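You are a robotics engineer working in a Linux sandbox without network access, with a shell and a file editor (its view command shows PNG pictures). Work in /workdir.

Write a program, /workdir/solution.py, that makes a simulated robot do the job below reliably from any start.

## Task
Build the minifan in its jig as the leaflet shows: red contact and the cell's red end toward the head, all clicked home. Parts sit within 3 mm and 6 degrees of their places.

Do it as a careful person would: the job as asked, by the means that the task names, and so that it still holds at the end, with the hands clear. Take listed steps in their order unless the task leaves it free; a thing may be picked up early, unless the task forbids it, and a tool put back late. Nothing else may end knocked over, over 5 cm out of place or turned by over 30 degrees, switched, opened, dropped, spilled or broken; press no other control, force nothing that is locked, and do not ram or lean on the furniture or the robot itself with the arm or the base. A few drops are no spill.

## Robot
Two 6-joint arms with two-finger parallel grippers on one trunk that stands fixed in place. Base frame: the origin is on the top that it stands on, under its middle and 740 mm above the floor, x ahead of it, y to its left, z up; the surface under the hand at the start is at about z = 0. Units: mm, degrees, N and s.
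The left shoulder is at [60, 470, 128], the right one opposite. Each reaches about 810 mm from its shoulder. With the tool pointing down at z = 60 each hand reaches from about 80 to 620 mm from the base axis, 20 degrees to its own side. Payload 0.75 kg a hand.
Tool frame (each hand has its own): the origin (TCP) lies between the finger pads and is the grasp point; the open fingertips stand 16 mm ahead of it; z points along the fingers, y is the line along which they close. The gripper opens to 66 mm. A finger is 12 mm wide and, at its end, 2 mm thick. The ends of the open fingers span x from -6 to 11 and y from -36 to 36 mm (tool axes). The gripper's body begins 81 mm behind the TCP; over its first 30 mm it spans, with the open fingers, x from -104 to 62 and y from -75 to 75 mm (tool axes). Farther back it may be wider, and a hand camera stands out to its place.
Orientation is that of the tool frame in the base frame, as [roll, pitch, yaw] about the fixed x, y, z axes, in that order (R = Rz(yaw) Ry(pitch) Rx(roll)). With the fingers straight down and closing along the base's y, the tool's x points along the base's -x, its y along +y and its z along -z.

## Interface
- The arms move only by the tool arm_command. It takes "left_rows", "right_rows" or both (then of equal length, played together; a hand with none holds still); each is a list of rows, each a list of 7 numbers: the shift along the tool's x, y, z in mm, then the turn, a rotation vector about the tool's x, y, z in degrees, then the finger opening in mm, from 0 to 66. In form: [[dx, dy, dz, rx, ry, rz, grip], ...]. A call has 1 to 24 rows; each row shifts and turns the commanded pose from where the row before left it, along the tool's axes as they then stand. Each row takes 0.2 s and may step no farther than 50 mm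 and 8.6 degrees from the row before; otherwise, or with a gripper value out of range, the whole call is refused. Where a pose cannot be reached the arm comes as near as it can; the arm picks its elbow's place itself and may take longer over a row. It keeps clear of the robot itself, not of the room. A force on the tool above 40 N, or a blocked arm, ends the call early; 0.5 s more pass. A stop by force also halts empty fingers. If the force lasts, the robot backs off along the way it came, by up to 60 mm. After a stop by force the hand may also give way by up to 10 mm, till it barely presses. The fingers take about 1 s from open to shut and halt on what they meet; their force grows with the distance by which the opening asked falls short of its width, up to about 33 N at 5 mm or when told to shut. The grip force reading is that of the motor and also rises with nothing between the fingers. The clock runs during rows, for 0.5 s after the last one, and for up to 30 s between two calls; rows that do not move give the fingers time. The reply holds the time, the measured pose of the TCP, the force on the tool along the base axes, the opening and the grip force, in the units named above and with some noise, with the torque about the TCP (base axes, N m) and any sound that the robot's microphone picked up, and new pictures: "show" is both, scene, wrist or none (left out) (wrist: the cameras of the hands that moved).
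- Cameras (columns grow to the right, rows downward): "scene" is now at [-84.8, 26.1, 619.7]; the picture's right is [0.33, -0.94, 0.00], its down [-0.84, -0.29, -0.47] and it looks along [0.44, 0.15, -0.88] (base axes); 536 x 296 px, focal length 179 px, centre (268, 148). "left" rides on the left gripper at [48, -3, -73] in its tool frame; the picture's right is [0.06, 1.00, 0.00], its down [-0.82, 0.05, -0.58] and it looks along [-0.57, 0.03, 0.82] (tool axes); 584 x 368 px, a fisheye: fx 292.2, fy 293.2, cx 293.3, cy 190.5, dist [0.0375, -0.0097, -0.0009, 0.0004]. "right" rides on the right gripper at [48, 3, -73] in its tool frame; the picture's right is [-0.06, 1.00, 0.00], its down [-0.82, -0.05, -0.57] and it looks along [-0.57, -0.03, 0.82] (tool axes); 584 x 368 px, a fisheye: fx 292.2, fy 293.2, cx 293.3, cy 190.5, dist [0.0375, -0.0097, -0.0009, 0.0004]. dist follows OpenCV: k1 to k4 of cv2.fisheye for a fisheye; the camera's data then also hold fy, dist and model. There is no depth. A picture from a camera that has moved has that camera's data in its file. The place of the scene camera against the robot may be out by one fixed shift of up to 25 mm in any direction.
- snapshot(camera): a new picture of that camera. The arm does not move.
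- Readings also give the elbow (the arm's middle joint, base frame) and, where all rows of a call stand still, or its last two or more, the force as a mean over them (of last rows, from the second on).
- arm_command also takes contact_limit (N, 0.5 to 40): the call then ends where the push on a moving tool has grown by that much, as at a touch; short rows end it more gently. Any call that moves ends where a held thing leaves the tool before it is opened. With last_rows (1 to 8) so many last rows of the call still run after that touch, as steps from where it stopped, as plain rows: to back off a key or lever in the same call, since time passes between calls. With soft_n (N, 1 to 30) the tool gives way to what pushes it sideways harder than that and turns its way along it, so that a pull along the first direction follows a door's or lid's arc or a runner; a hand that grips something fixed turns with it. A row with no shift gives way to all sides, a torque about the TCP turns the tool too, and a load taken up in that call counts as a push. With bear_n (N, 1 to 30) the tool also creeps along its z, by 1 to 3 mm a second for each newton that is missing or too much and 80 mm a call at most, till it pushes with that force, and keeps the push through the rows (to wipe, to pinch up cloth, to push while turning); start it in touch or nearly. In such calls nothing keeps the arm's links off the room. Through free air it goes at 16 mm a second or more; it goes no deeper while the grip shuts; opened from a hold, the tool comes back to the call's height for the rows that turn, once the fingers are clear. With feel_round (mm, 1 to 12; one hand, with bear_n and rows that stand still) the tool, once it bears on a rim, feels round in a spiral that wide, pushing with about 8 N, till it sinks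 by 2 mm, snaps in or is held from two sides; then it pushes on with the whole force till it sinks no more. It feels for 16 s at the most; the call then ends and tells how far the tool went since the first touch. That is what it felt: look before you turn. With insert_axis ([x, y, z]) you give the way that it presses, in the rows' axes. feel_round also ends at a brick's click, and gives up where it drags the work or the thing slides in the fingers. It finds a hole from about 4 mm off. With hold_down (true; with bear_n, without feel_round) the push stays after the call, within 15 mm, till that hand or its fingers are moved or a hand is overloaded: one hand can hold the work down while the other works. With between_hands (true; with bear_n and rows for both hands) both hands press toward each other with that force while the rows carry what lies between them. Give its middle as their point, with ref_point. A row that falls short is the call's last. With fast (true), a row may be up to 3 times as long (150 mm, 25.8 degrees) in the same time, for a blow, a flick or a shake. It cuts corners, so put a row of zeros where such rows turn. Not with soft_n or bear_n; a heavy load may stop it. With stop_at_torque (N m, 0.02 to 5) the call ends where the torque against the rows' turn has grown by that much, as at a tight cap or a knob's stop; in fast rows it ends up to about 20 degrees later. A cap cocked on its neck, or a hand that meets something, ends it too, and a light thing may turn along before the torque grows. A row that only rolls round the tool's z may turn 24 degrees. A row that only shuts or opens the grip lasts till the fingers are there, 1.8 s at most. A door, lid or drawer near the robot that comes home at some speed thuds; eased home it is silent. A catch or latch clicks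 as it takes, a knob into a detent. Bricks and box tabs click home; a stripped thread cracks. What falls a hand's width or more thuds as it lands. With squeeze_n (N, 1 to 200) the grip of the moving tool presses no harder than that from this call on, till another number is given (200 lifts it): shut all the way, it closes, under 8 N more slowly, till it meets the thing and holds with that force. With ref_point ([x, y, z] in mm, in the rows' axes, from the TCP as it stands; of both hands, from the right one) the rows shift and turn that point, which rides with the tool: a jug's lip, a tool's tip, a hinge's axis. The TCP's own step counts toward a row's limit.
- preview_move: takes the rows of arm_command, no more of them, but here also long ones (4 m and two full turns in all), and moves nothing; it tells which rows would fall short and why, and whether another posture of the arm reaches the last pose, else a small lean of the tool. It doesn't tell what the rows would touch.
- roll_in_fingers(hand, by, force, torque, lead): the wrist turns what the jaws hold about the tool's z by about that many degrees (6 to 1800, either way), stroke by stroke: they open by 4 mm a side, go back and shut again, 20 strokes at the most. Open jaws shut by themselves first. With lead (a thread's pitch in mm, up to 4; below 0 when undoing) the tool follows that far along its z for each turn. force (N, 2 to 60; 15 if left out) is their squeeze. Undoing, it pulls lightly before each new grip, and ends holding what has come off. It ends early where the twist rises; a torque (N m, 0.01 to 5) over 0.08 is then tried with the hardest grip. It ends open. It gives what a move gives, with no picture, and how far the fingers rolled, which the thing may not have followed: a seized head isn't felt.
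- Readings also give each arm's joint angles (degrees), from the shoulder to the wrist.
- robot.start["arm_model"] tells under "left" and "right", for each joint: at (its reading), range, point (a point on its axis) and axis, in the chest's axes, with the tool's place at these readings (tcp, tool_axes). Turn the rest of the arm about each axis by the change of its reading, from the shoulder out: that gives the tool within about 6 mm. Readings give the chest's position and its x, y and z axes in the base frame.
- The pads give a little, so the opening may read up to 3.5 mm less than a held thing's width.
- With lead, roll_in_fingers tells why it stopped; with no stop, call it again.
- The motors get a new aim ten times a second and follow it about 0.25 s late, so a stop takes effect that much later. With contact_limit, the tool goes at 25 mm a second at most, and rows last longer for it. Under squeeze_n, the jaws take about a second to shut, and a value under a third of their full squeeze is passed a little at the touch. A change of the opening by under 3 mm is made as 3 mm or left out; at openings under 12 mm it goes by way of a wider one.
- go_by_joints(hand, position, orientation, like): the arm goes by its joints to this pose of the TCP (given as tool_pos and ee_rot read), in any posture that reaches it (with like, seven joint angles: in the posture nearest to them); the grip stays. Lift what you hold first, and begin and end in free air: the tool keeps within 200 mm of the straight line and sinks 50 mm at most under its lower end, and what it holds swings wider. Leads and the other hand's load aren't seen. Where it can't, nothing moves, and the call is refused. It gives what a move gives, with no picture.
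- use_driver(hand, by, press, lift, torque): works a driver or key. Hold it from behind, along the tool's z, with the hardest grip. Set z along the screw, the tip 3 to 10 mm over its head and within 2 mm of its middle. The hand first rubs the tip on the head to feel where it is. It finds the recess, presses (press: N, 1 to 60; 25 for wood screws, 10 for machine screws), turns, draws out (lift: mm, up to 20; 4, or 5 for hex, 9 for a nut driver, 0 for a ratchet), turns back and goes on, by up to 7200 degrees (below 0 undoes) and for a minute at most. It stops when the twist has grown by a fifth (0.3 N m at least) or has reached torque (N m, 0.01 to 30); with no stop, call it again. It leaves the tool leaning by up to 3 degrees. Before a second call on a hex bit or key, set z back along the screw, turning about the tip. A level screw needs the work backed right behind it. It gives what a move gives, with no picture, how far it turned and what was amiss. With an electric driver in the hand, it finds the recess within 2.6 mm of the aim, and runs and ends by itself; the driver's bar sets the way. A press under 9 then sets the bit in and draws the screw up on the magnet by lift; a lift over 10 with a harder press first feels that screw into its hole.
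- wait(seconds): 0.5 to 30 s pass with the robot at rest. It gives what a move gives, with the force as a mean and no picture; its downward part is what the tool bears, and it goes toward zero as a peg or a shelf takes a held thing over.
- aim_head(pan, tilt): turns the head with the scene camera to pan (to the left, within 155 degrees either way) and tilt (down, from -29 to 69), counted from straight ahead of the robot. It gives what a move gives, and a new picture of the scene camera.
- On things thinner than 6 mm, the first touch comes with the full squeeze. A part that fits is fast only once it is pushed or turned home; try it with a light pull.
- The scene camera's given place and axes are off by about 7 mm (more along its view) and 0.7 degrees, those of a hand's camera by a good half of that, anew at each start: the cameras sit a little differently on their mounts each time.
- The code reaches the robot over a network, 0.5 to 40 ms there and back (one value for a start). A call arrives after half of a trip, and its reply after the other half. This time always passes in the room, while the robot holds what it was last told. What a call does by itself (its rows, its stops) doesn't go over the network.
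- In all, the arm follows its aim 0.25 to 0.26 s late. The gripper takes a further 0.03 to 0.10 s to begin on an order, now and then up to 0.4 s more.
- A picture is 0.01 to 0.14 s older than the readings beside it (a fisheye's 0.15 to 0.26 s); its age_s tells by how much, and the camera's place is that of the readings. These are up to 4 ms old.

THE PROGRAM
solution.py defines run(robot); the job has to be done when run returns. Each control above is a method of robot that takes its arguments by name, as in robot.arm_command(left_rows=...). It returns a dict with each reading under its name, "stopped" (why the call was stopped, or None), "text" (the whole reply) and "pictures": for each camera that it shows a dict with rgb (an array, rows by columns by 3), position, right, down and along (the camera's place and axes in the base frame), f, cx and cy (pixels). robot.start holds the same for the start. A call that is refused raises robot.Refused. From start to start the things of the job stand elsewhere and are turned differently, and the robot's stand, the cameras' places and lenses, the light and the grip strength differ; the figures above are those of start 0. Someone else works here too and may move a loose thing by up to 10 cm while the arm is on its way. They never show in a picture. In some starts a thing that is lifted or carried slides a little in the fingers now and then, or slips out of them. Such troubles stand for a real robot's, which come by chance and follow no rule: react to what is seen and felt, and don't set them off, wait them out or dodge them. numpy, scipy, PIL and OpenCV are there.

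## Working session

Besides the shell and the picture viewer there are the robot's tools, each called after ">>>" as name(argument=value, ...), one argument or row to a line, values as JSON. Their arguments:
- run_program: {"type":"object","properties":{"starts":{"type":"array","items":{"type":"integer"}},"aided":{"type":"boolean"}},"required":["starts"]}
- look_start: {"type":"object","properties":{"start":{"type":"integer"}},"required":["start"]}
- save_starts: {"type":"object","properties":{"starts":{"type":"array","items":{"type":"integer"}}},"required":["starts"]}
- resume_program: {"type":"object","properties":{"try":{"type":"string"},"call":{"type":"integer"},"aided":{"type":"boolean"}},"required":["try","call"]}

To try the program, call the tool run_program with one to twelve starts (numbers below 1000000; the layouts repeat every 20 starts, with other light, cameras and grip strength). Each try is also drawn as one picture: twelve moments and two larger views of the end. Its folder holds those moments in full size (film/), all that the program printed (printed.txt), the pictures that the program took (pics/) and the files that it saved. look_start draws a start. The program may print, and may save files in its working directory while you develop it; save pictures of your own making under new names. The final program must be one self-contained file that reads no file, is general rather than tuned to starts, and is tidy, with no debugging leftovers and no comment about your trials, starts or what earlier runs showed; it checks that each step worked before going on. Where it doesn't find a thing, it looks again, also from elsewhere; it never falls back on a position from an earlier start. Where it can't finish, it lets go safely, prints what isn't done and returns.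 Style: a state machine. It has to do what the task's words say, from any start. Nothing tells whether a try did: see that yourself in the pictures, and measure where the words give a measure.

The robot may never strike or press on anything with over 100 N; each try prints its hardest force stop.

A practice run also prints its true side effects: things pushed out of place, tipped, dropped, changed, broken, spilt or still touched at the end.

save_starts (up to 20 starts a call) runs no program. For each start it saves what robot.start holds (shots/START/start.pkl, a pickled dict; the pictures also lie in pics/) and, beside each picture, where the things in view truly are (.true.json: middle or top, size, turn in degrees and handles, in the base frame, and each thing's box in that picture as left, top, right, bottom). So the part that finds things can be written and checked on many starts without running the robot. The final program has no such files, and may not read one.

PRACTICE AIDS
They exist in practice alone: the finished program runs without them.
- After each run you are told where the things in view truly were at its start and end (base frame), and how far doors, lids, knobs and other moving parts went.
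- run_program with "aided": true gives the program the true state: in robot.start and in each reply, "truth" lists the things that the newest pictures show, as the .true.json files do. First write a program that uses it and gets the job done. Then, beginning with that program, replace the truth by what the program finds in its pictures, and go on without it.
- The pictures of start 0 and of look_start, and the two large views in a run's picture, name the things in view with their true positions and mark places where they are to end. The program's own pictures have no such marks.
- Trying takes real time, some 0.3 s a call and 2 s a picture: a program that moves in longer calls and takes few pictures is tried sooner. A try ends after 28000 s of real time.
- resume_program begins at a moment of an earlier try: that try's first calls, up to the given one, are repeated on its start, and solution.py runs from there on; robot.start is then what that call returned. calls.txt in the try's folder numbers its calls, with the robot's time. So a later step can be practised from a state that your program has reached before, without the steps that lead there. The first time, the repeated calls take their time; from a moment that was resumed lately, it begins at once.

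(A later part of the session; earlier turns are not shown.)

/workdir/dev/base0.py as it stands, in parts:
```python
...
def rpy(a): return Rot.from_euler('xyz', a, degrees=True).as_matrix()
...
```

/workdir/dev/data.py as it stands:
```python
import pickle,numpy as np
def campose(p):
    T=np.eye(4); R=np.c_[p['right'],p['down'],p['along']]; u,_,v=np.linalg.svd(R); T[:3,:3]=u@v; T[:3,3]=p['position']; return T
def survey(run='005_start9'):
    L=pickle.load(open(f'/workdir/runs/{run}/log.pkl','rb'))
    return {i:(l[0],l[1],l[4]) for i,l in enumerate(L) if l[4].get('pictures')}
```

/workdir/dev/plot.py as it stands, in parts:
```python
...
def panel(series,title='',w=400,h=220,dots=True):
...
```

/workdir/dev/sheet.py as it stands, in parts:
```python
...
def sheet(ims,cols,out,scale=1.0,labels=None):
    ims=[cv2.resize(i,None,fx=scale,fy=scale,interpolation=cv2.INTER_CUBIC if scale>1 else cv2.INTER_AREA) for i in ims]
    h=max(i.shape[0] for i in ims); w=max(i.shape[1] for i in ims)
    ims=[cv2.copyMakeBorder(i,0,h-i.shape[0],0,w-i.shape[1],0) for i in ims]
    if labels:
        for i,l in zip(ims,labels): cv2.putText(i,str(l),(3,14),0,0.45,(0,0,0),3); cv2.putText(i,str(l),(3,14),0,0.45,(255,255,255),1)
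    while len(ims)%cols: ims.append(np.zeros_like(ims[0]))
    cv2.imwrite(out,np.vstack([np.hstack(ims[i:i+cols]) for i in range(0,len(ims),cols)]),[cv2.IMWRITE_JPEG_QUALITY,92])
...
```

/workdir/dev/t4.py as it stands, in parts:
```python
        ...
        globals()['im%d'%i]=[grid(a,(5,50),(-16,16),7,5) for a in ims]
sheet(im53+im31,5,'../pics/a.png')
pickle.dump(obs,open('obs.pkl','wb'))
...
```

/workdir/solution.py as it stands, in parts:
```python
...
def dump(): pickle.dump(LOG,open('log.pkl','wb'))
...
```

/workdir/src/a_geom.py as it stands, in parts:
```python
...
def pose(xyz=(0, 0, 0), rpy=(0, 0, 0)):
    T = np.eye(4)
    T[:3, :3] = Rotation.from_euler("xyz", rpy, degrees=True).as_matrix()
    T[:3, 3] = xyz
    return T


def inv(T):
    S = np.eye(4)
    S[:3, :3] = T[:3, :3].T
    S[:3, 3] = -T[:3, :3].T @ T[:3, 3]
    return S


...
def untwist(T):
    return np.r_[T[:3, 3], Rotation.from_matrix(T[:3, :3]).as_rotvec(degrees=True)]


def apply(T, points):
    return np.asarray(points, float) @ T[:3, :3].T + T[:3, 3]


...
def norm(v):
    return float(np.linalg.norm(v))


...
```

View /workdir/pics/a.png

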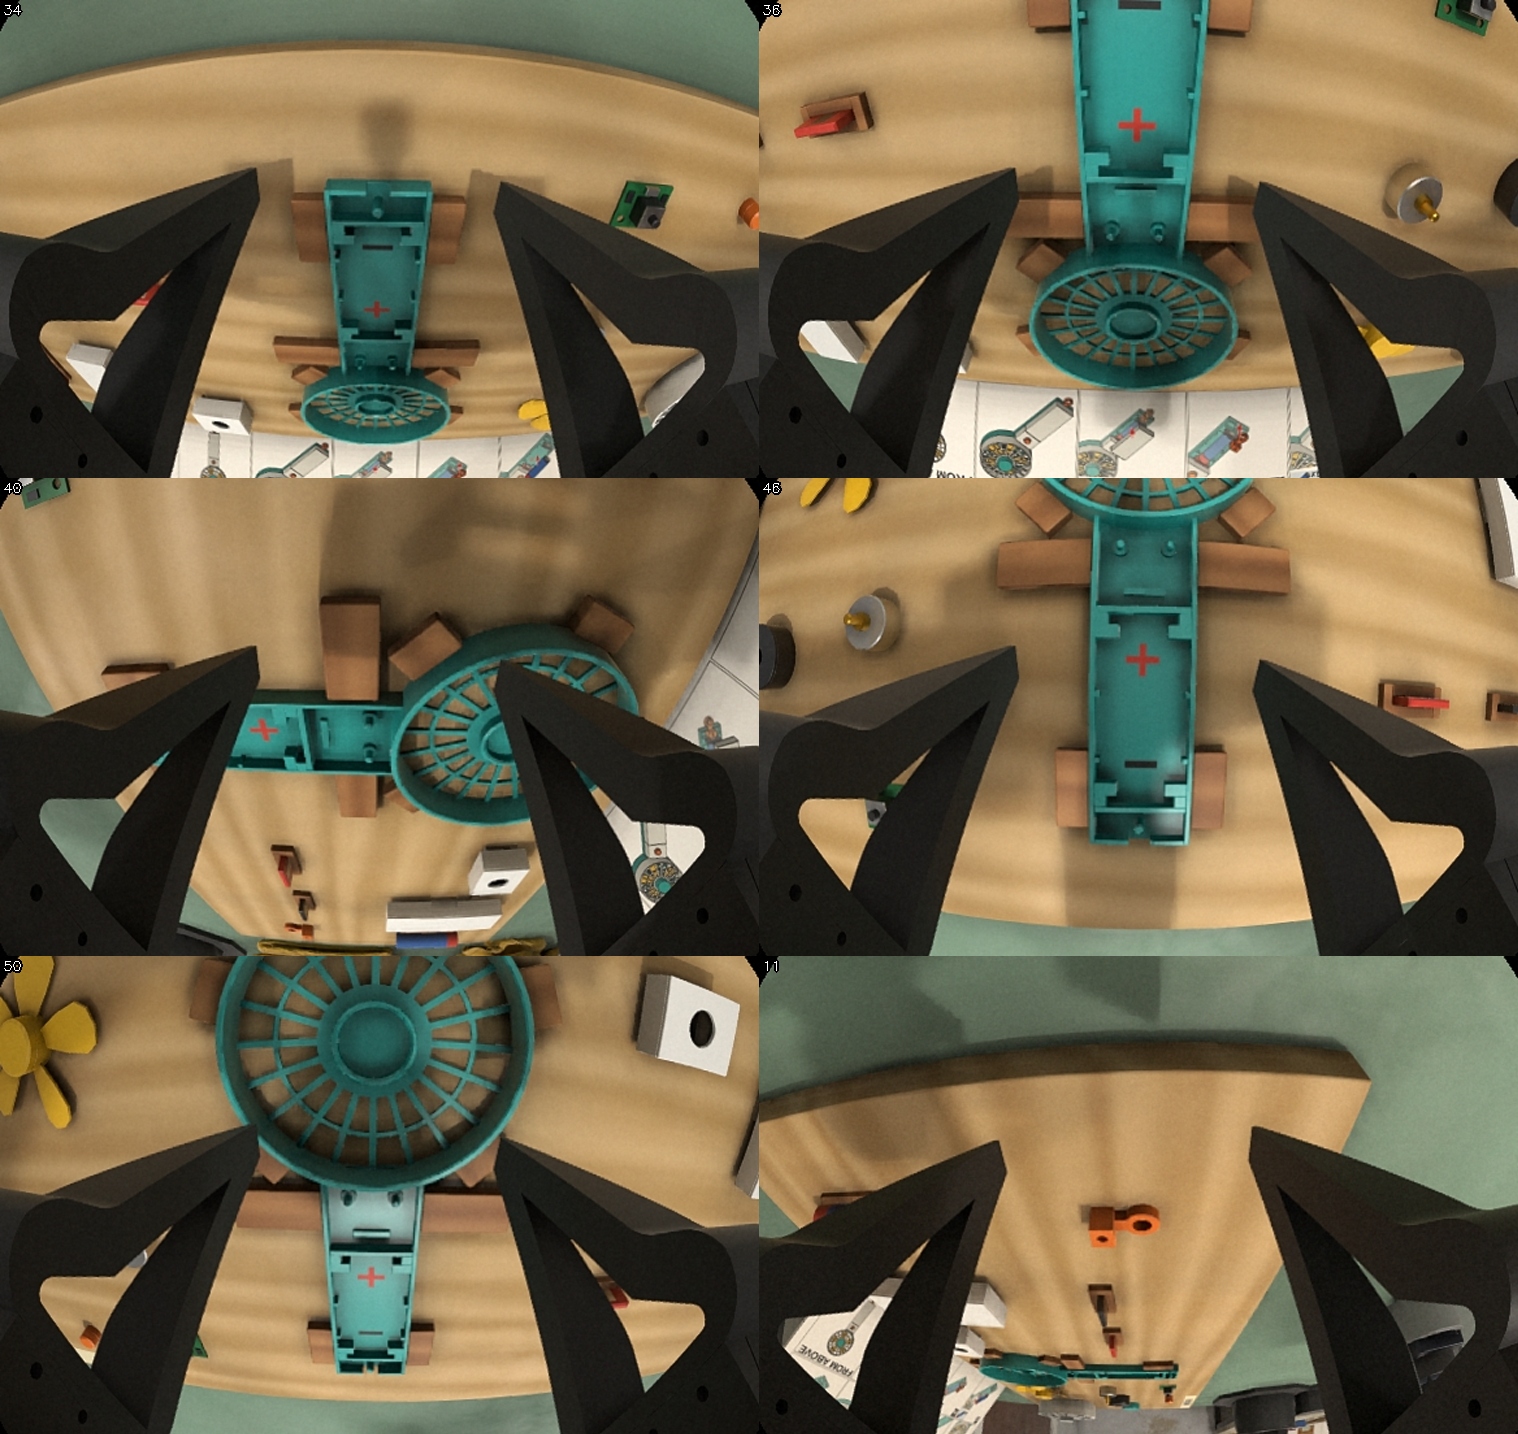

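```bash
cd /workdir/dev; export OMP_NUM_THREADS=1 OPENBLAS_NUM_THREADS=1; python3 -c "
import pickle,numpy as np,kin
from base0 import rpy
np.set_printoptions(linewidth=200,suppress=True,precision=2)
L=pickle.load(open('../runs/006_start9/log.pkl','rb'))
print(len(L))
prev=None
for tag,s,cp,cR,r in L[:90]:
    q0=np.array(r[s+'_joint angles'])[kin.IDX]
    q=kin.ikx(s,np.array(r[s+'_tool_pos']),rpy(r[s+'_ee_rot']),q0); qc=kin.ikx(s,cp,cR,q0)
    print(tag,s[0],r['t'],'dq',(q-prev) if prev is not None else q,'lag',qc-q,r[s+'_force'])
    prev=q
print(r['text'])
"
```

```text
79
 r 2.1 dq [ 36.84 -22.83 118.25   0.15  85.27  36.48] lag [-0.3   0.41 -0.42 -0.33  0.25 -0.27] [2.5, 1.9, 0.9]
 l 5.1 dq [  0.23  23.83 -24.72  -0.2    0.37 -89.04] lag [ 0.13  0.09  0.56  0.02 -0.79 -0.27] [-0.2, 0.4, 2.8]
 l 8.1 dq [  5.88   6.11  -7.08  -0.13   1.48 -83.52] lag [ 0.01  0.08 -0.11  0.15 -0.68  0.  ] [-3.5, 2.0, -0.7]
 l 10.0 dq [  8.22  26.52 -16.71 -16.69 -21.13  12.16] lag [-0.06 -0.16 -0.15 -0.24 -0.94  0.63] [-2.9, 4.8, -0.4]
wait l 11.7 dq [ 0.03  0.03 -0.06 -0.09 -0.01  0.06] lag [-0.09 -0.19 -0.08 -0.15 -0.93  0.57] [-3.1, 4.3, 0.4]
wait l 13.5 dq [-0.03  0.   -0.    0.07 -0.09 -0.05] lag [-0.07 -0.19 -0.08 -0.21 -0.84  0.62] [-2.8, 3.4, -0.7]
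wait l 15.2 dq [-0.01  0.06 -0.15  0.01  0.08 -0.04] lag [-0.05 -0.26  0.07 -0.23 -0.92  0.66] [-2.3, 2.6, -0.3]
ax0 l 16.0 dq [ 0.04  0.01 -0.02 -0.04 -0.12  0.05] lag [-0.27  0.   -0.38 -0.13 -0.65  0.37] [-3.5, 4.7, -0.5]
ax0 l 16.7 dq [-0.18  0.42 -0.58  0.01 -0.01 -0.12] lag [-0.26 -0.15 -0.28 -0.07 -0.5   0.24] [-3.7, 5.5, -1.3]
ax0 l 17.5 dq [-0.24  0.21 -0.39 -0.08  0.13 -0.23] lag [-0.2  -0.08 -0.37  0.08 -0.48  0.23] [-3.5, 4.5, -0.5]
ax0 l 18.2 dq [-0.09  0.45 -0.61  0.12  0.02 -0.27] lag [-0.28 -0.25 -0.25  0.02 -0.35  0.26] [-4.1, 5.3, -0.4]
ax0 l 19.0 dq [-0.16  0.28 -0.59  0.01  0.33 -0.24] lag [-0.29 -0.25 -0.15  0.08 -0.52  0.25] [-4.9, 5.6, 0.1]
ax0 l 19.7 dq [-0.18  0.2  -0.46  0.02  0.09 -0.15] lag [-0.28 -0.16 -0.19  0.12 -0.46  0.16] [-4.8, 5.6, -0.4]
ax0 l 20.4 dq [-0.    0.03 -0.05  0.    0.02 -0.01] lag [-0.11 -0.48  0.36  0.05 -0.64  0.41] [-1.1, 1.8, 0.1]
ax0 l 21.2 dq [ 0.01  0.03  0.36  0.02 -0.12  0.  ] lag [ 0.06 -0.79  0.5  -0.04 -0.67  0.66] [1.2, -3.2, 1.4]
ax0 l 21.9 dq [ 0.04  0.03  0.52  0.05 -0.16  0.25] lag [ 0.19 -1.1   0.46 -0.15 -0.66  0.65] [3.0, -2.9, 0.5]
ax0 l 22.7 dq [ 0.12 -0.07  0.57 -0.01 -0.2   0.15] lag [ 0.25 -1.31  0.37 -0.2  -0.61  0.74] [4.1, -5.2, 0.7]
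ax0 l 23.4 dq [ 0.29 -0.05  0.66 -0.01 -0.14  0.24] lag [ 0.13 -1.53  0.19 -0.25 -0.62  0.74] [4.9, -6.5, -0.5]
ax0 l 24.2 dq [ 0.18  0.    0.24 -0.09  0.05  0.27] lag [ 0.12 -1.8   0.42 -0.22 -0.8   0.71] [5.8, -6.8, -0.6]
ax0 l 24.9 dq [ 0.19 -0.26  0.47 -0.08 -0.12  0.36] lag [ 0.11 -1.81  0.41 -0.21 -0.82  0.6 ] [5.6, -6.8, -0.1]
ax0 l 25.7 dq [ 0.15 -0.36  0.68 -0.1  -0.4   0.27] lag [ 0.14 -1.71  0.2  -0.18 -0.55  0.57] [5.9, -6.3, -0.1]
ax0 l 26.4 dq [ 0.19 -0.3   0.51 -0.12 -0.06  0.29] lag [ 0.12 -1.67  0.14 -0.12 -0.62  0.53] [5.4, -6.7, -0.4]
ax0 l 27.2 dq [ 0.15 -0.2   0.33 -0.04 -0.08  0.19] lag [ 0.15 -1.74  0.26 -0.14 -0.67  0.59] [5.3, -7.5, -0.1]
ax0 l 27.9 dq [ 0.11 -0.41  0.37  0.05 -0.02  0.08] lag [ 0.22 -1.59  0.33 -0.25 -0.78  0.76] [5.4, -7.2, 0.2]
ax0 l 28.7 dq [ 0.19 -0.13  0.33 -0.12 -0.05  0.28] lag [ 0.21 -1.72  0.45 -0.2  -0.85  0.72] [5.7, -6.3, -0.5]
ax0 l 29.4 dq [-0.01 -0.11  0.24 -0.   -0.16 -0.06] lag [ 0.04 -1.36 -0.24 -0.13 -0.57  0.54] [2.6, -3.2, -0.6]
ax0 l 30.1 dq [-0.03 -0.05  0.02  0.07 -0.07 -0.06] lag [-0.12 -1.05 -0.7  -0.14 -0.37  0.35] [0.0, -0.6, -2.7]
ax0 l 30.9 dq [-0.14 -0.01 -0.47 -0.03  0.04 -0.14] lag [-0.16 -0.78 -0.68 -0.05 -0.28  0.25] [-2.6, 3.1, -0.8]
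ax0 l 31.6 dq [-0.13 -0.04 -0.16 -0.02 -0.12 -0.16] lag [-0.21 -0.47 -0.97  0.03 -0.03  0.17] [-2.3, 3.5, -1.7]
ax0 l 32.4 dq [-0.18  0.01 -0.69 -0.08  0.16 -0.22] lag [-0.21 -0.21 -0.74  0.18 -0.06  0.14] [-3.5, 4.9, -0.9]
ax0 l 33.1 dq [-0.18  0.21 -0.78  0.12  0.3  -0.28] lag [-0.21 -0.16 -0.42  0.12 -0.22  0.17] [-4.6, 5.3, -1.7]
ax1 l 33.9 dq [-0.1   0.01 -0.02  0.02 -0.02 -0.1 ] lag [-0.25 -0.5   0.17  0.09 -0.48  0.2 ] [-0.6, 1.2, 0.3]
ax1 l 34.6 dq [-0.19  0.01  0.3  -0.1  -0.04 -0.06] lag [-0.2  -0.84  0.45  0.19 -0.7   0.19] [2.5, -3.3, 1.0]
ax1 l 35.4 dq [-0.11  0.05  0.54  0.05 -0.21 -0.06] lag [-0.24 -1.21  0.46  0.13 -0.76  0.19] [3.3, -4.5, 0.1]
ax1 l 36.1 dq [-0.18 -0.04  0.73  0.05 -0.33 -0.11] lag [-0.2  -1.5   0.29  0.09 -0.7   0.22] [3.1, -5.3, -0.6]
ax1 l 36.9 dq [-0.06 -0.07  0.34  0.02 -0.17 -0.09] lag [-0.28 -1.75  0.5   0.06 -0.79  0.24] [4.6, -6.0, -1.0]
ax1 l 37.6 dq [-0.13 -0.29  0.62 -0.08 -0.26 -0.  ] lag [-0.3  -1.77  0.43  0.14 -0.79  0.17] [5.1, -6.1, -1.2]
ax1 l 38.4 dq [-0.06 -0.05  0.06  0.12 -0.   -0.21] lag [-0.09 -1.41 -0.18  0.03 -0.53  0.45] [2.3, -3.2, -1.8]
ax1 l 39.1 dq [ 0.04 -0.04  0.03 -0.1  -0.04  0.08] lag [ 0.02 -1.05 -0.76  0.13 -0.23  0.45] [-0.8, 0.8, -2.0]
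ax1 l 39.9 dq [ 0.03 -0.01 -0.65  0.07  0.31 -0.08] lag [ 0.14 -0.71 -0.66  0.06 -0.28  0.6 ] [-1.2, 1.5, -1.1]
ax1 l 40.6 dq [ 0.11  0.04 -0.5  -0.03  0.22  0.09] lag [ 0.17 -0.43 -0.72  0.09 -0.23  0.58] [-2.6, 4.0, -1.1]
ax1 l 41.3 dq [ 0.21 -0.09 -0.64 -0.03  0.34  0.02] lag [ 0.1  -0.   -0.65  0.12 -0.31  0.63] [-4.4, 4.8, -1.0]
ax1 l 42.1 dq [ 0.13  0.19 -0.61  0.04  0.24  0.09] lag [ 0.11  0.14 -0.62  0.08 -0.28  0.6 ] [-3.7, 4.9, -0.9]
ax1 l 42.8 dq [ 0.14  0.45 -0.67  0.    0.25  0.07] lag [ 0.12  0.02 -0.53  0.09 -0.25  0.6 ] [-4.2, 5.9, 0.0]
ax1 l 43.6 dq [ 0.15  0.36 -0.51 -0.07  0.27  0.13] lag [ 0.1  -0.   -0.61  0.16 -0.24  0.53] [-4.9, 6.0, -1.0]
ax1 l 44.3 dq [ 0.13  0.27 -0.61  0.02  0.36  0.02] lag [ 0.12  0.07 -0.6   0.14 -0.31  0.57] [-4.3, 5.4, -0.4]
ax1 l 45.1 dq [ 0.07  0.23 -0.47  0.02  0.24 -0.  ] lag [ 0.18  0.18 -0.74  0.13 -0.27  0.63] [-5.0, 5.3, 0.2]
ax1 l 45.8 dq [ 0.13  0.54 -1.04  0.04  0.52 -0.03] lag [ 0.2  -0.01 -0.31  0.1  -0.49  0.72] [-5.0, 5.9, -1.0]
ax1 l 46.6 dq [ 0.21  0.21 -0.33  0.04  0.09  0.15] lag [ 0.13  0.14 -0.6   0.07 -0.29  0.63] [-4.4, 5.8, -1.0]
ax1 l 47.3 dq [-0.    0.    0.01 -0.   -0.02  0.01] lag [-0.01 -0.22  0.01  0.06 -0.57  0.57] [0.7, -0.6, 0.9]
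ax1 l 48.0 dq [ 0.04  0.08  0.04 -0.08 -0.02  0.1 ] lag [-0.19 -0.65  0.58  0.14 -0.84  0.41] [1.8, -3.4, 0.8]
ax1 l 48.8 dq [-0.12  0.03  0.69  0.07 -0.21 -0.04] lag [-0.21 -1.03  0.48  0.07 -0.92  0.39] [3.6, -4.8, -0.1]
ax1 l 49.5 dq [-0.26 -0.12  0.95  0.   -0.6  -0.03] lag [-0.09 -1.25  0.13  0.06 -0.61  0.36] [4.2, -6.1, -0.3]
ax1 l 50.3 dq [-0.02  0.04  0.76  0.02 -0.41 -0.01] lag [-0.21 -1.63 -0.04  0.03 -0.49  0.31] [5.5, -6.5, -0.6]
ax1 l 51.0 dq [-0.1  -0.24  0.4  -0.01 -0.18 -0.05] lag [-0.26 -1.72  0.14  0.03 -0.58  0.29] [4.9, -7.1, -0.2]
ax2 l 51.8 dq [ 0.01 -0.14  0.01  0.02  0.13 -0.03] lag [-0.27 -1.73 -0.2   0.08 -0.25  0.16] [3.3, -3.9, -1.9]
ax2 l 52.5 dq [-0.11 -0.14  0.03 -0.01  0.49 -0.23] lag [-0.16 -1.73 -0.57  0.16 -0.27  0.24] [0.6, -0.4, -2.6]
ax2 l 53.3 dq [-0.   -0.31 -0.19  0.06  0.47 -0.16] lag [-0.16 -1.56 -0.73  0.16 -0.28  0.24] [0.8, -1.1, -3.7]
ax2 l 54.0 dq [-0.01 -0.05 -0.4   0.04  0.46 -0.06] lag [-0.14 -1.64 -0.69  0.17 -0.27  0.15] [0.7, -0.3, -3.0]
ax2 l 54.8 dq [ 0.01 -0.11 -0.34  0.07  0.41 -0.23] lag [-0.16 -1.66 -0.71  0.17 -0.21  0.22] [0.4, -1.1, -3.6]
ax2 l 55.5 dq [-0.03 -0.04 -0.81  0.15  0.75 -0.22] lag [-0.13 -1.74 -0.28  0.08 -0.48  0.28] [0.6, -0.7, -3.2]
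ax2 l 56.3 dq [ 0.03 -0.1   0.17 -0.07 -0.34  0.08] lag [-0.15 -1.52 -0.08  0.09 -0.62  0.36] [6.5, -7.8, -0.5]
ax2 l 57.0 dq [-0.01  0.05  0.24  0.05 -0.39 -0.04] lag [-0.14 -1.44  0.05 -0.02 -0.69  0.56] [5.3, -6.4, 0.4]
ax2 l 57.8 dq [-0.   -0.    0.18 -0.01 -0.36  0.14] lag [-0.14 -1.31  0.22 -0.08 -0.8   0.57] [5.0, -5.2, 1.1]
ax2 l 58.5 dq [ 0.   -0.05  0.32 -0.02 -0.45  0.18] lag [-0.14 -1.12  0.25 -0.12 -0.81  0.55] [2.7, -4.9, 0.2]
ax2 l 59.2 dq [ 0.01 -0.01  0.23 -0.01 -0.4   0.17] lag [-0.15 -0.97  0.37 -0.17 -0.87  0.54] [3.0, -4.7, 0.8]
ax2 l 60.0 dq [ 0.01 -0.05  0.52 -0.09 -0.59  0.17] lag [-0.15 -0.78  0.18 -0.14 -0.74  0.52] [2.4, -4.4, 0.8]
ax2 l 60.7 dq [-0.02  0.02  0.22 -0.02 -0.43  0.15] lag [-0.13 -0.64  0.28 -0.19 -0.76  0.52] [2.2, -4.0, 1.8]
ax2 l 61.5 dq [-0.01 -0.06  0.38 -0.05 -0.48  0.29] lag [-0.12 -0.42  0.21 -0.21 -0.74  0.39] [1.9, -2.8, 1.6]
ax2 l 62.2 dq [-0.02  0.02  0.2  -0.06 -0.36  0.07] lag [-0.11 -0.28  0.32 -0.22 -0.83  0.48] [2.1, -1.8, 1.3]
ax2 l 63.0 dq [ 0.03  0.01 -0.02 -0.07 -0.26  0.06] lag [-0.13 -0.13  0.64 -0.22 -1.02  0.58] [0.8, -0.9, 3.4]
ax2 l 63.7 dq [-0.02  0.14  0.31 -0.07 -0.6   0.04] lag [-0.12 -0.1   0.62 -0.22 -0.86  0.69] [0.6, -1.1, 1.6]
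ax2 l 64.5 dq [ 0.03  0.15  0.47 -0.16 -0.5   0.27] lag [-0.15 -0.07  0.44 -0.13 -0.8   0.58] [0.6, -0.4, 2.3]
ax2 l 65.2 dq [-0.02  0.01  0.05  0.03  0.07 -0.02] lag [-0.13 -0.26  0.1  -0.08 -0.43  0.44] [-2.5, 3.8, -0.6]
ax2 l 66.0 dq [ 0.01  0.02 -0.06  0.03  0.37 -0.12] lag [-0.13 -0.45 -0.14 -0.04 -0.35  0.4 ] [-2.3, 2.9, -0.6]
ax2 l 66.7 dq [-0.    0.02 -0.31 -0.05  0.58 -0.06] lag [-0.13 -0.64 -0.13  0.07 -0.49  0.31] [-1.8, 3.2, -1.1]
ax2 l 67.5 dq [-0.   -0.   -0.11  0.01  0.3  -0.13] lag [-0.12 -0.8  -0.33  0.13 -0.34  0.29] [-2.5, 3.5, -0.5]
ax2 l 68.2 dq [-0.02  0.06 -0.18  0.08  0.39 -0.09] lag [-0.11 -1.01 -0.46  0.12 -0.28  0.22] [-1.9, 2.8, -1.8]
ax2 l 68.9 dq [-0.   -0.1  -0.29  0.05  0.38 -0.13] lag [-0.11 -1.06 -0.5   0.13 -0.2   0.2 ] [-2.1, 2.6, -1.8]
t: 68.9
left_tool_pos: [444.3, 77.5, 77.0]
left_ee_rot: [-178.4, -19.0, -0.8]
left_force: [-2.1, 2.6, -1.8]
left_moment: [-0.07, -0.13, -0.02]
left_finger_gap: 66.0
left_gripper_force: 0.1
left_joint angles: [51.2, 34.6, 0.0, 70.0, -17.2, 65.3, -123.5]
left_elbow: [197.0, 299.0, 341.0]
right_tool_pos: [246.9, -329.9, 199.1]
right_ee_rot: [180.0, -0.5, -179.8]
right_force: [-0.2, 0.7, -0.1]
right_moment: [-0.01, 0.01, -0.02]
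right_finger_gap: 66.0
right_gripper_force: 0.1
right_joint angles: [36.6, -23.3, 0.0, 118.7, 0.3, 85.0, 36.3]
right_elbow: [8.9, -508.1, 427.1]
left joints allow a turn about the tool's z of: [50.0, -290.0]
chest position: [0.1, -0.1, 128.0]
chest axes: [[1.0, 0.0, 0.0], [0.0, 1.0, 0.0], [0.0, 0.0, 1.0]]
head pan, tilt: [12.2, 47.7]
```

```bash
cd /workdir; cat > dev/exp_ramp.py <<'EOF'
import pickle
class Chain:
    JOINTS = [0, 1, 3, 4, 5, 6]
    def __init__(self, model, chest):
        self.rest = np.array(model["at"])[self.JOINTS]
        self.limits = np.array(model["range"])[self.JOINTS]
        self.points = np.array(model["point"])[self.JOINTS] + chest
        axes = np.array(model["axis"])[self.JOINTS]
        self.axes = axes / np.linalg.norm(axes, axis=1, keepdims=True)
        self.tool = pose(np.array(model["tcp"]) + chest)
        self.tool[:3, :3] = Rotation.from_matrix(np.array(model["tool_axes"]).T).as_matrix()
    def forward(self, q):
        turns = Rotation.from_rotvec(self.axes * (q - self.rest)[:, None], degrees=True).as_matrix()
        T, axes, points = np.eye(4), [], []
        for turn, axis, point in zip(turns, self.axes, self.points):
            axes.append(T[:3, :3] @ axis); points.append(apply(T, point))
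            T[:3, 3] += T[:3, :3] @ (point - turn @ point); T[:3, :3] = T[:3, :3] @ turn
        return T @ self.tool
    def solve(self,T,q):
        for _ in range(30):
            T0=self.forward(q); e=untwist(inv(T0)@T)
            J=np.stack([untwist(inv(T0)@self.forward(q+d)) for d in np.eye(6)*.01],1)/.01
            q=q+np.clip(np.linalg.solve(J,e),-15,15)
            if norm(e)<1e-3: break
        return q
LOG=[]
def run(robot):
    s='left'; r=robot.start; ch=Chain(r['arm_model'][s],np.array([0,0,128.]))
    cmd=[pose(r[s+'_tool_pos'],r[s+'_ee_rot'])]
    qc=ch.solve(cmd[0],np.array(r[s+'_joint angles'])[ch.JOINTS])
    def go(q0,q1,n,tag,hold=0,**k):
        rows=[]
        for i in range(n):
            T=ch.forward(q0+(q1-q0)*(i+1)/n); rows.append([*map(float,untwist(inv(cmd[0])@T)),66.]); cmd[0]=T
        rows+=[[0,0,0,0,0,0,66.]]*hold
        while rows:
            r=robot.arm_command(left_rows=rows[:24],**k); rows=rows[24:]
        LOG.append((tag,q1.copy(),r)); return q1
    qa=qc.copy(); qa[5]=-123
    qc=go(qc,qa,24,'a')
    qc=go(qc,np.array([51.2,32.6,70,-17.2,65.3,-123.5]),14,'b')
    for i in range(6): go(qc,qc,1,'rest',show='wrist')
    for j,st,n in ((0,.025,24),(1,.08,34),(2,.06,30),(3,.05,20),(4,.05,24)):
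        for sg,m in ((1,n),(-1,int(n*1.3)),(1,int(n*.7))):
            for i in range(m):
                d=np.zeros(6); d[j]=sg*st; qc=go(qc,qc+d,1,'j%d'%j)
    pickle.dump((LOG,robot.start['arm_model']),open('log.pkl','wb'))
EOF
(sed -n '1,50p' src/a_geom.py; cat dev/exp_ramp.py) > solution.py; tail -c 300 solution.py; sed -n 45,52p solution.py
```

```text
for j,st,n in ((0,.025,24),(1,.08,34),(2,.06,30),(3,.05,20),(4,.05,24)):
        for sg,m in ((1,n),(-1,int(n*1.3)),(1,int(n*.7))):
            for i in range(m):
                d=np.zeros(6); d[j]=sg*st; qc=go(qc,qc+d,1,'j%d'%j)
    pickle.dump((LOG,robot.start['arm_model']),open('log.pkl','wb'))


def wrap(angle, period=360.0):
    return (angle + period / 2) % period - period / 2


import pickle
class Chain:
```

>>> run_program(
  starts=[9],
)

```text
start 9: the program crashed; ended at 0 s after 0 calls; force stops 0; side effects: none; picture: runs/008_start9/film.png
truly, at the start (base frame, mm): small motor middle [360.0, 195.0, 34.0], turned -90.0 degrees; circuit board middle [275.0, 195.0, 29.0], turned -90.0 degrees; red contact plate middle [330.0, -50.0, 30.0], turned -90.0 degrees; black contact plate middle [330.0, -130.0, 30.0], turned -90.0 degrees; battery cell middle [445.0, -230.0, 30.0], turned -90.0 degrees; strap eye middle [310.0, -220.0, 28.0], turned -90.0 degrees; motor clamp middle [350.0, 275.0, 29.0], turned -90.0 degrees; fan rotor middle [463.0, 228.0, 29.0], turned -90.0 degrees; fan grille middle [453.0, 365.0, 40.0], turned -90.0 degrees; grille centre cap middle [335.0, 360.0, 27.0], turned -90.0 degrees; push button middle [270.0, 275.0, 27.0], turned -90.0 degrees; switch cover middle [470.0, -45.0, 31.0], turned -90.0 degrees; battery lid middle [447.0, -137.0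, 31.0], turned -90.0 degrees; minifan shell middle [384.0, 75.0, 29.0], turned -90.0 degrees; minifan jig board middle [375.0, 75.0, 14.0], turned -90.0 degrees; minifan leaflet middle [640.0, 75.0, 133.0], turned -90.0 degrees
truly, at the end (base frame, mm): small motor middle [360.0, 195.0, 34.0], turned -90.0 degrees; circuit board middle [275.0, 195.0, 29.0], turned -90.0 degrees; red contact plate middle [330.0, -50.0, 30.0], turned -90.0 degrees; black contact plate middle [330.0, -130.0, 30.0], turned -90.0 degrees; battery cell middle [445.0, -230.0, 30.0], turned -90.0 degrees; strap eye middle [310.0, -220.0, 28.0], turned -90.0 degrees; motor clamp middle [350.0, 275.0, 29.0], turned -90.0 degrees; fan rotor middle [463.0, 228.0, 29.0], turned -90.0 degrees; fan grille middle [453.0, 365.0, 40.0], turned -90.0 degrees; grille centre cap middle [335.0, 360.0, 27.0], turned -90.0 degrees; push button middle [270.0, 275.0, 27.0], turned -90.0 degrees; switch cover middle [470.0, -45.0, 31.0], turned -90.0 degrees; battery lid middle [447.0, -137.0, 31.0], turned -90.0 degrees; minifan shell middle [384.0, 75.0, 29.0], turned -90.0 degrees; minifan jig board middle [375.0, 75.0, 14.0], turned -90.0 degrees; minifan leaflet middle [640.0, 75.0, 133.0], turned -90.0 degrees
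Traceback (most recent call last):
  File "solution.py", line 80, in run
    qc=ch.solve(cmd[0],np.array(r[s+'_joint angles'])[ch.JOINTS])
  File "solution.py", line 74, in solve
    if norm(e)<1e-3: break
       ^^^^
NameError: name 'norm' is not defined
```

```bash
cd /workdir; (sed -n '1,52p' src/a_geom.py; cat dev/exp_ramp.py) > solution.py; grep -n "def norm" -A2 solution.py
```

```text
51:def norm(v):
52-    return float(np.linalg.norm(v))
53-import pickle
```

>>> run_program(
  starts=[9],
)

```text
start 9: the program ran to its end; ended at 308 s after 401 calls; force stops 0; side effects: none; picture: runs/009_start9/film.png
truly, at the start (base frame, mm): small motor middle [360.0, 195.0, 34.0], turned -90.0 degrees; circuit board middle [275.0, 195.0, 29.0], turned -90.0 degrees; red contact plate middle [330.0, -50.0, 30.0], turned -90.0 degrees; black contact plate middle [330.0, -130.0, 30.0], turned -90.0 degrees; battery cell middle [445.0, -230.0, 30.0], turned -90.0 degrees; strap eye middle [310.0, -220.0, 28.0], turned -90.0 degrees; motor clamp middle [350.0, 275.0, 29.0], turned -90.0 degrees; fan rotor middle [463.0, 228.0, 29.0], turned -90.0 degrees; fan grille middle [453.0, 365.0, 40.0], turned -90.0 degrees; grille centre cap middle [335.0, 360.0, 27.0], turned -90.0 degrees; push button middle [270.0, 275.0, 27.0], turned -90.0 degrees; switch cover middle [470.0, -45.0, 31.0], turned -90.0 degrees; battery lid middle [447.0, -137.0, 31.0], turned -90.0 degrees; minifan shell middle [384.0, 75.0, 29.0], turned -90.0 degrees; minifan jig board middle [375.0, 75.0, 14.0], turned -90.0 degrees; minifan leaflet middle [640.0, 75.0, 133.0], turned -90.0 degrees
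truly, at the end (base frame, mm): small motor middle [360.0, 195.0, 34.0], turned -90.0 degrees; circuit board middle [275.0, 195.0, 29.0], turned -90.0 degrees; red contact plate middle [330.0, -50.0, 30.0], turned -90.0 degrees; black contact plate middle [330.0, -130.0, 30.0], turned -90.0 degrees; battery cell middle [445.0, -230.0, 30.0], turned -90.0 degrees; strap eye middle [310.0, -220.0, 28.0], turned -90.0 degrees; motor clamp middle [350.0, 275.0, 29.0], turned -90.0 degrees; fan rotor middle [463.0, 228.0, 29.0], turned -90.0 degrees; fan grille middle [453.0, 365.0, 40.0], turned -90.0 degrees; grille centre cap middle [335.0, 360.0, 27.0], turned -90.0 degrees; push button middle [270.0, 275.0, 27.0], turned -90.0 degrees; switch cover middle [470.0, -45.0, 31.0], turned -90.0 degrees; battery lid middle [447.0, -137.0, 31.0], turned -90.0 degrees; minifan shell middle [384.0, 75.0, 29.0], turned -90.0 degrees; minifan jig board middle [375.0, 75.0, 14.0], turned -90.0 degrees; minifan leaflet middle [640.0, 75.0, 133.0], turned -90.0 degrees
```

```bash
cd /workdir/dev; export OMP_NUM_THREADS=1 OPENBLAS_NUM_THREADS=1; cat plot.py; cat > t5.py <<'EOF'
import pickle,numpy as np,cv2
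exec(open('../solution.py').read())
from data import campose
np.set_printoptions(linewidth=200,suppress=True,precision=3)
L,M=pickle.load(open('../runs/009_start9/log.pkl','rb')); ch=Chain(M['left'],np.array([0,0,128.]))
for tag,qc,r in L:
    if tag=='rest': print(r['left_tool_pos'],r['left_ee_rot'],r['left_joint angles'],r['pictures']['left']['position'],untwist(campose(r['pictures']['left']))[3:],r['left_force'],r['left_moment'])
im=np.full((1000,1500,3),255,np.uint8)
for j in range(5):
    S=[(qc,r) for tag,qc,r in L if tag=='j%d'%j]
    Q=np.array([ch.solve(pose(r['left_tool_pos'],r['left_ee_rot']),qc) for qc,r in S]); C=np.array([qc for qc,r in S]); A=np.array([np.array(r['left_joint angles'])[ch.JOINTS] for qc,r in S])
    P=np.array([r['left_tool_pos'] for qc,r in S]); d=np.zeros(6); d[j]=.01; v=(ch.forward(Q[0]+d)[:3,3]-ch.forward(Q[0])[:3,3])/.01
    qp=(P-P[0])@v/(v@v); qp+=np.mean(Q[:,j]-qp)
    print(j,'lever',norm(v),'other std',Q.std(0),A.std(0),'off-axis',(P-P[0]-np.outer(qp-qp[0],v)).std(0))
    x0,y0=(j%3)*500,(j//3)*500; sc=440/np.ptp(C[:,j])
    for Y,col in ((Q[:,j],(200,200,0)),(A[:,j],(0,200,0)),(qp,(0,0,255))):
        pts=np.c_[x0+30+(C[:,j]-C[:,j].min())*sc,y0+250-(Y-qp.mean())*sc].astype(np.int32)
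        cv2.polylines(im,[pts],False,col,1)
        if col[2]: [cv2.circle(im,tuple(map(int,p)),2,col,-1) for p in pts]
    cv2.putText(im,'j%d range %.2f lever %.1f'%(j,np.ptp(C[:,j]),norm(v)),(x0+20,y0+20),0,.5,(0,0,0))
    print(np.round(np.diff(qp)*norm(v),1))
cv2.imwrite('../pics/a.png',im)
EOF
python3 t5.py
```

```text
import numpy as np, cv2
COL=[(200,0,0),(0,0,220),(0,150,0),(150,0,150),(0,140,200),(90,90,90)]
def panel(series,title='',w=400,h=220,dots=True):
    im=np.full((h,w,3),255,np.uint8)
    xs=np.concatenate([np.asarray(s[0],float) for s in series]); ys=np.concatenate([np.asarray(s[1],float) for s in series])
    x0,x1,y0,y1=xs.min(),xs.max()+1e-9,ys.min(),ys.max()+1e-9
    for k,(x,y) in enumerate(series):
        P=np.c_[40+(np.asarray(x)-x0)/(x1-x0)*(w-50),h-20-(np.asarray(y)-y0)/(y1-y0)*(h-40)].round().astype(np.int32)
        cv2.polylines(im,[P],False,COL[k%6],1,cv2.LINE_AA)
        if dots:
            for p in P: cv2.circle(im,tuple(map(int,p)),2,COL[k%6],-1)
    for t,p in [(title,(60,12)),('%.1f'%y1,(0,24)),('%.1f'%y0,(0,h-20)),('%.1f'%x0,(30,h-4)),('%.1f'%x1,(w-50,h-4))]: cv2.putText(im,t,p,0,0.4,(0,0,0),1)
    return im
[446.1, 77.0, 94.4] [-179.7, -19.8, -0.2] [51.1, 33.0, 0.0, 69.5, -17.0, 65.8, -123.7] [466.9  80.  178. ] [ 121.704 -115.411  -14.613] [-2.4, 3.9, -0.3] [0.04, 0.09, 0.06]
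[446.1, 76.9, 94.4] [-179.7, -19.9, -0.2] [51.1, 33.0, 0.0, 69.5, -17.0, 65.8, -123.7] [466.9  79.9 178. ] [ 121.698 -115.424  -14.591] [-2.8, 4.4, -0.4] [0.1, 0.1, 0.06]
[446.2, 76.8, 94.4] [-179.8, -19.9, -0.2] [51.1, 33.0, 0.0, 69.5, -17.0, 65.8, -123.7] [466.9  79.8 178. ] [ 121.694 -115.432  -14.566] [-2.4, 2.9, 0.5] [0.08, 0.1, 0.04]
[446.2, 76.7, 94.4] [-179.8, -19.9, -0.2] [51.1, 33.0, 0.0, 69.5, -17.0, 65.8, -123.7] [467.   79.7 178. ] [ 121.688 -115.443  -14.545] [-2.3, 3.5, -0.1] [0.08, 0.12, 0.05]
[446.3, 76.6, 94.4] [-179.8, -19.9, -0.2] [51.1, 33.1, 0.0, 69.4, -17.0, 65.8, -123.7] [467.   79.6 178. ] [ 121.687 -115.454  -14.527] [-1.8, 2.9, -0.4] [0.08, 0.07, 0.02]
[446.3, 76.5, 94.4] [-179.8, -19.9, -0.2] [51.1, 33.1, 0.0, 69.4, -17.0, 65.8, -123.7] [467.   79.5 178. ] [ 121.679 -115.465  -14.509] [-2.7, 3.1, 0.9] [0.06, 0.08, 0.03]
0 lever 9.626656457339015 other std [0.185 0.044 0.083 0.143 0.104 0.177] [0.169 0.048 0.054 0.158 0.099 0.18 ] off-axis [0.164 0.167 0.258]
[-0.1  1.   0.4  0.1  0.   0.3  0.1  0.   0.4  0.6  0.4  0.   0.   0.   0.4  0.3  0.4  0.1  0.1  0.6  1.2  0.1  0.1  0.   0.1  0.   0.1  0.   0.  -0.1  0.  -0.1 -0.9  0.   0.  -0.3 -0.1 -1.1 -0.1
 -0.3  0.  -0.1 -0.1 -0.9 -0.8 -0.1  0.   0.  -0.1  0.  -0.1  0.  -0.1 -0.1 -0.1  0.  -0.3  0.   0.  -0.1  0.1  0.  -0.1  0.1 -0.   0.1  0.9  0.1  0.1  0. ]
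1 lever 9.60685697000641 other std [0.063 0.87  0.218 0.097 0.231 0.132] [0.052 0.868 0.211 0.094 0.237 0.129] off-axis [0.545 0.595 0.038]
[ 0.1  0.   0.   0.1  0.9 -0.   0.5 -0.2 -0.   0.2  1.1  1.6  0.1  0.2  1.5  0.5  0.3  0.4  4.5 -0.2  0.1  0.2  0.2  0.1  0.2  0.7  4.4  0.2 -0.  -0.   0.2  0.5  0.2  0.9  0.3  0.1  0.1  0.1  0.
  0.  -0.1 -0.1 -0.  -0.1 -0.1 -0.7 -0.2 -0.4  0.  -0.1 -0.1 -0.1 -0.2 -0.1 -0.1 -0.2 -0.2 -0.6 -1.5 -0.8 -0.1 -0.6 -0.3 -0.2 -1.  -1.8 -0.2 -0.9 -0.2 -0.2  0.  -2.9 -0.2 -0.2 -0.4 -3.1 -0.2 -0.3
 -0.3 -0.2 -0.2 -0.1 -0.2  0.1 -0.2  0.   0.   0.   0.  -0.1 -0.8 -0.1  0.4  0.   0.6  0.9  1.   1.4 -0.   1.1]
2 lever 7.320594306803079 other std [0.024 0.125 0.708 0.087 0.261 0.165] [0.036 0.134 0.703 0.093 0.249 0.158] off-axis [0.315 0.562 0.465]
[-0.3  0.5  1.6 -0.   0.2  0.1  1.   1.   0.2  0.1  0.1 -0.   1.4  1.2  2.4  0.1  0.1  0.3  1.2 -0.   0.1  0.1  0.1  0.1  0.3  0.2  1.5  0.3  0.   0.1  0.1  0.1  0.2 -0.8 -0.5  0.1 -1.6 -0.1  0.
  0.1  0.  -0.2 -0.5  0.   0.  -0.1 -0.7 -0.2 -0.2 -0.8 -1.   0.  -0.1 -0.1 -0.4 -0.4 -0.2 -0.8 -0.2 -2.   0.   0.1 -0.1 -0.1 -1.1 -0.2 -0.2 -2.3 -0.1 -0.1 -0.1  0.   0.3  0.2  0.3  0.1  2.5  0.2
  3.4  0.   0.  -0.1 -0.   0.   0.   0.1  0.   0.3  1.2]
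3 lever 3.170259067485396 other std [0.016 0.035 0.106 0.403 0.067 0.16 ] [0.013 0.    0.103 0.407 0.028 0.152] off-axis [0.082 0.346 0.508]
[ 0.2  0.   0.1  0.   0.1  0.   0.   0.   0.   2.3  0.  -0.  -0.1  0.   0.  -0.1  0.   0.1  0.   0.   0.1  0.  -0.   0.  -0.1 -0.   0.  -0.1 -0.6  0.  -0.  -0.1  0.1  0.  -0.1 -0.9  0.  -0.1  0.1
 -0.7  0.  -0.1  0.  -0.4 -0.5  0.   0.   0.1  0.1  0.1  0.   0.4  0.   0.1  0.   0.   0.  -0.1  0. ]
4 lever 3.4858087880105635 other std [0.019 0.066 0.15  0.108 0.482 0.175] [0.049 0.056 0.168 0.12  0.495 0.175] off-axis [0.286 0.19  1.003]
[-0.6 -0.   0.1  0.1  0.   0.   0.   0.2  0.   0.9  0.   0.2  0.   0.   0.   0.1  0.   1.9  0.2 -0.1  0.   0.5 -0.1 -0.1  0.2 -0.2 -0.1 -0.  -0.1 -1.1 -0.3  0.1  0.   0.   0.   0.   0.  -0.1  0.
 -1.   0.1  0.   0.  -0.   0.  -0.  -0.1 -0.   0.   0.  -1.1 -0.1 -0.1 -0.1 -0.1  0.   0.  -0.1 -0.   0.  -0.1  0.6  0.1  0.   0.   0.   0.  -0.   0.   0.8]
```

View /workdir/pics/a.png

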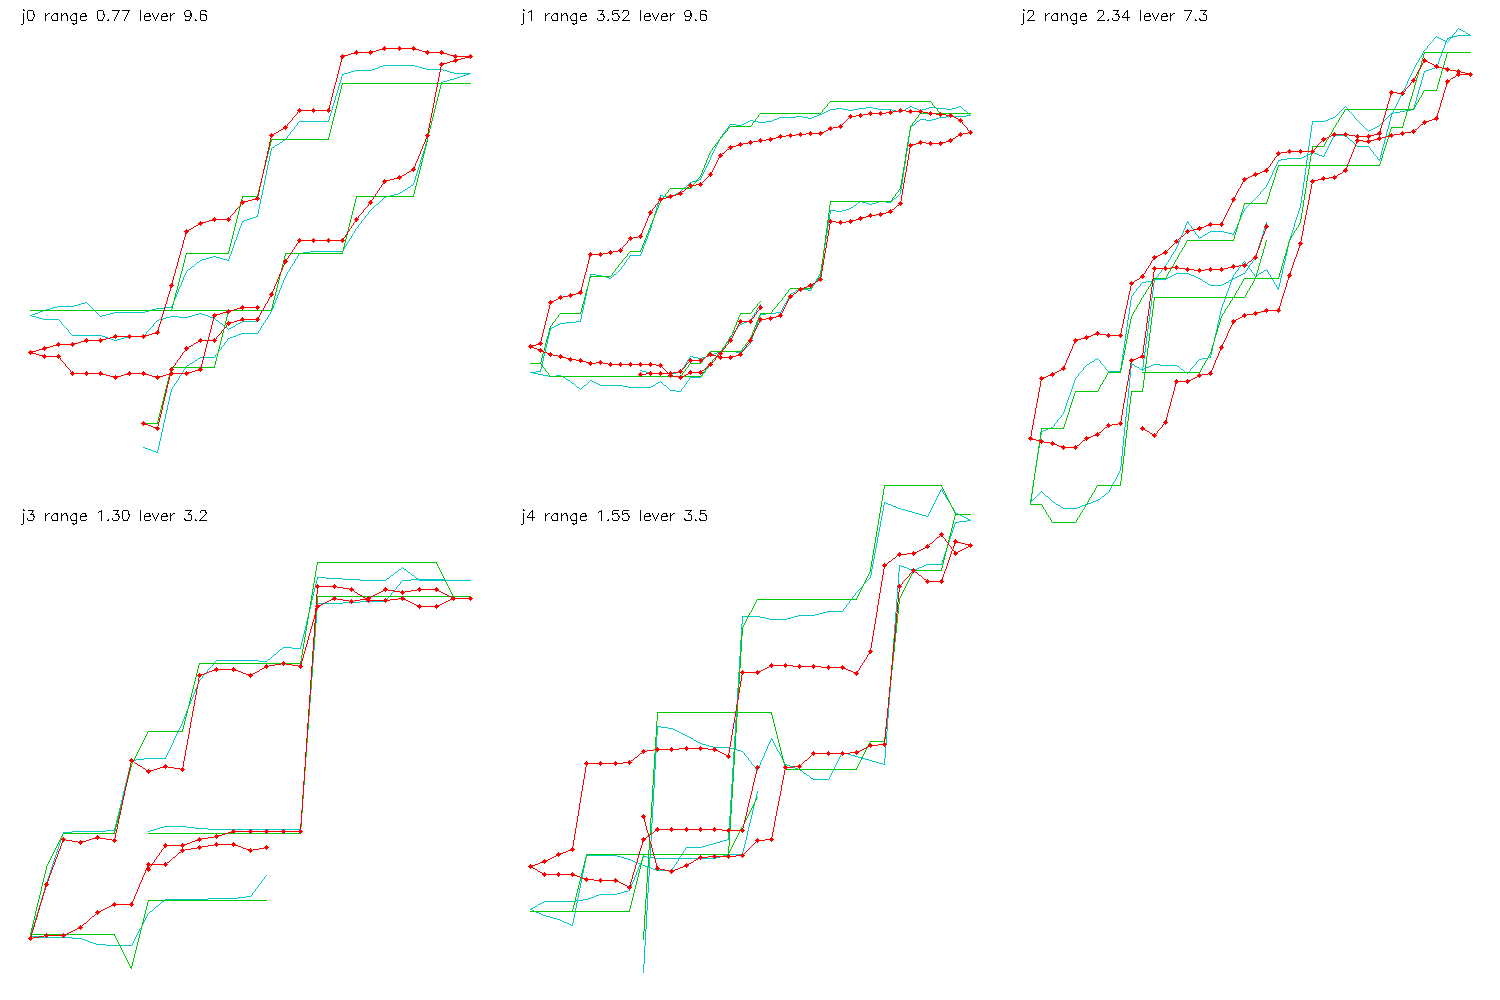

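```bash
cd /workdir/dev; export OMP_NUM_THREADS=1 OPENBLAS_NUM_THREADS=1; cat > t6.py <<'EOF'
import pickle,numpy as np,cv2
exec(open('../solution.py').read())
from plot import panel; from sheet import sheet
np.set_printoptions(linewidth=200,suppress=True,precision=3)
L,M=pickle.load(open('../runs/009_start9/log.pkl','rb')); ch=Chain(M['left'],np.array([0,0,128.]))
S=[(qc,r) for tag,qc,r in L if tag[0]=='j']
Q=np.array([ch.solve(pose(r['left_tool_pos'],r['left_ee_rot']),qc) for qc,r in S]); C=np.array([qc for qc,r in S])
def jac(q):
    T=ch.forward(q); o=[]
    for d in np.eye(6)*.01:
        U=ch.forward(q+d); o.append(np.r_[(U[:3,3]-T[:3,3])/1000,Rotation.from_matrix(U[:3,:3]@T[:3,:3].T).as_rotvec()]/np.radians(.01))
    return np.array(o)
tau=-np.array([jac(q)@np.r_[r['left_force'],r['left_moment']] for q,(qc,r) in zip(Q,S)])
Kp=[600,320,380,70,75,30]
n=np.arange(len(S)); ims=[]
for j in range(6):
    t=np.degrees(tau[:,j]/Kp[j]); lag=C[:,j]-Q[:,j]
    ims.append(panel([(n,C[:,j]),(n,Q[:,j]),(n,Q[:,j]+t+np.mean(lag-t))],'j%d cmd(blue) q(red) aim(green)'%j,1700,260,False))
sheet(ims,1,'../pics/a.png')
EOF
python3 t6.py
```

```text
(no output)
```

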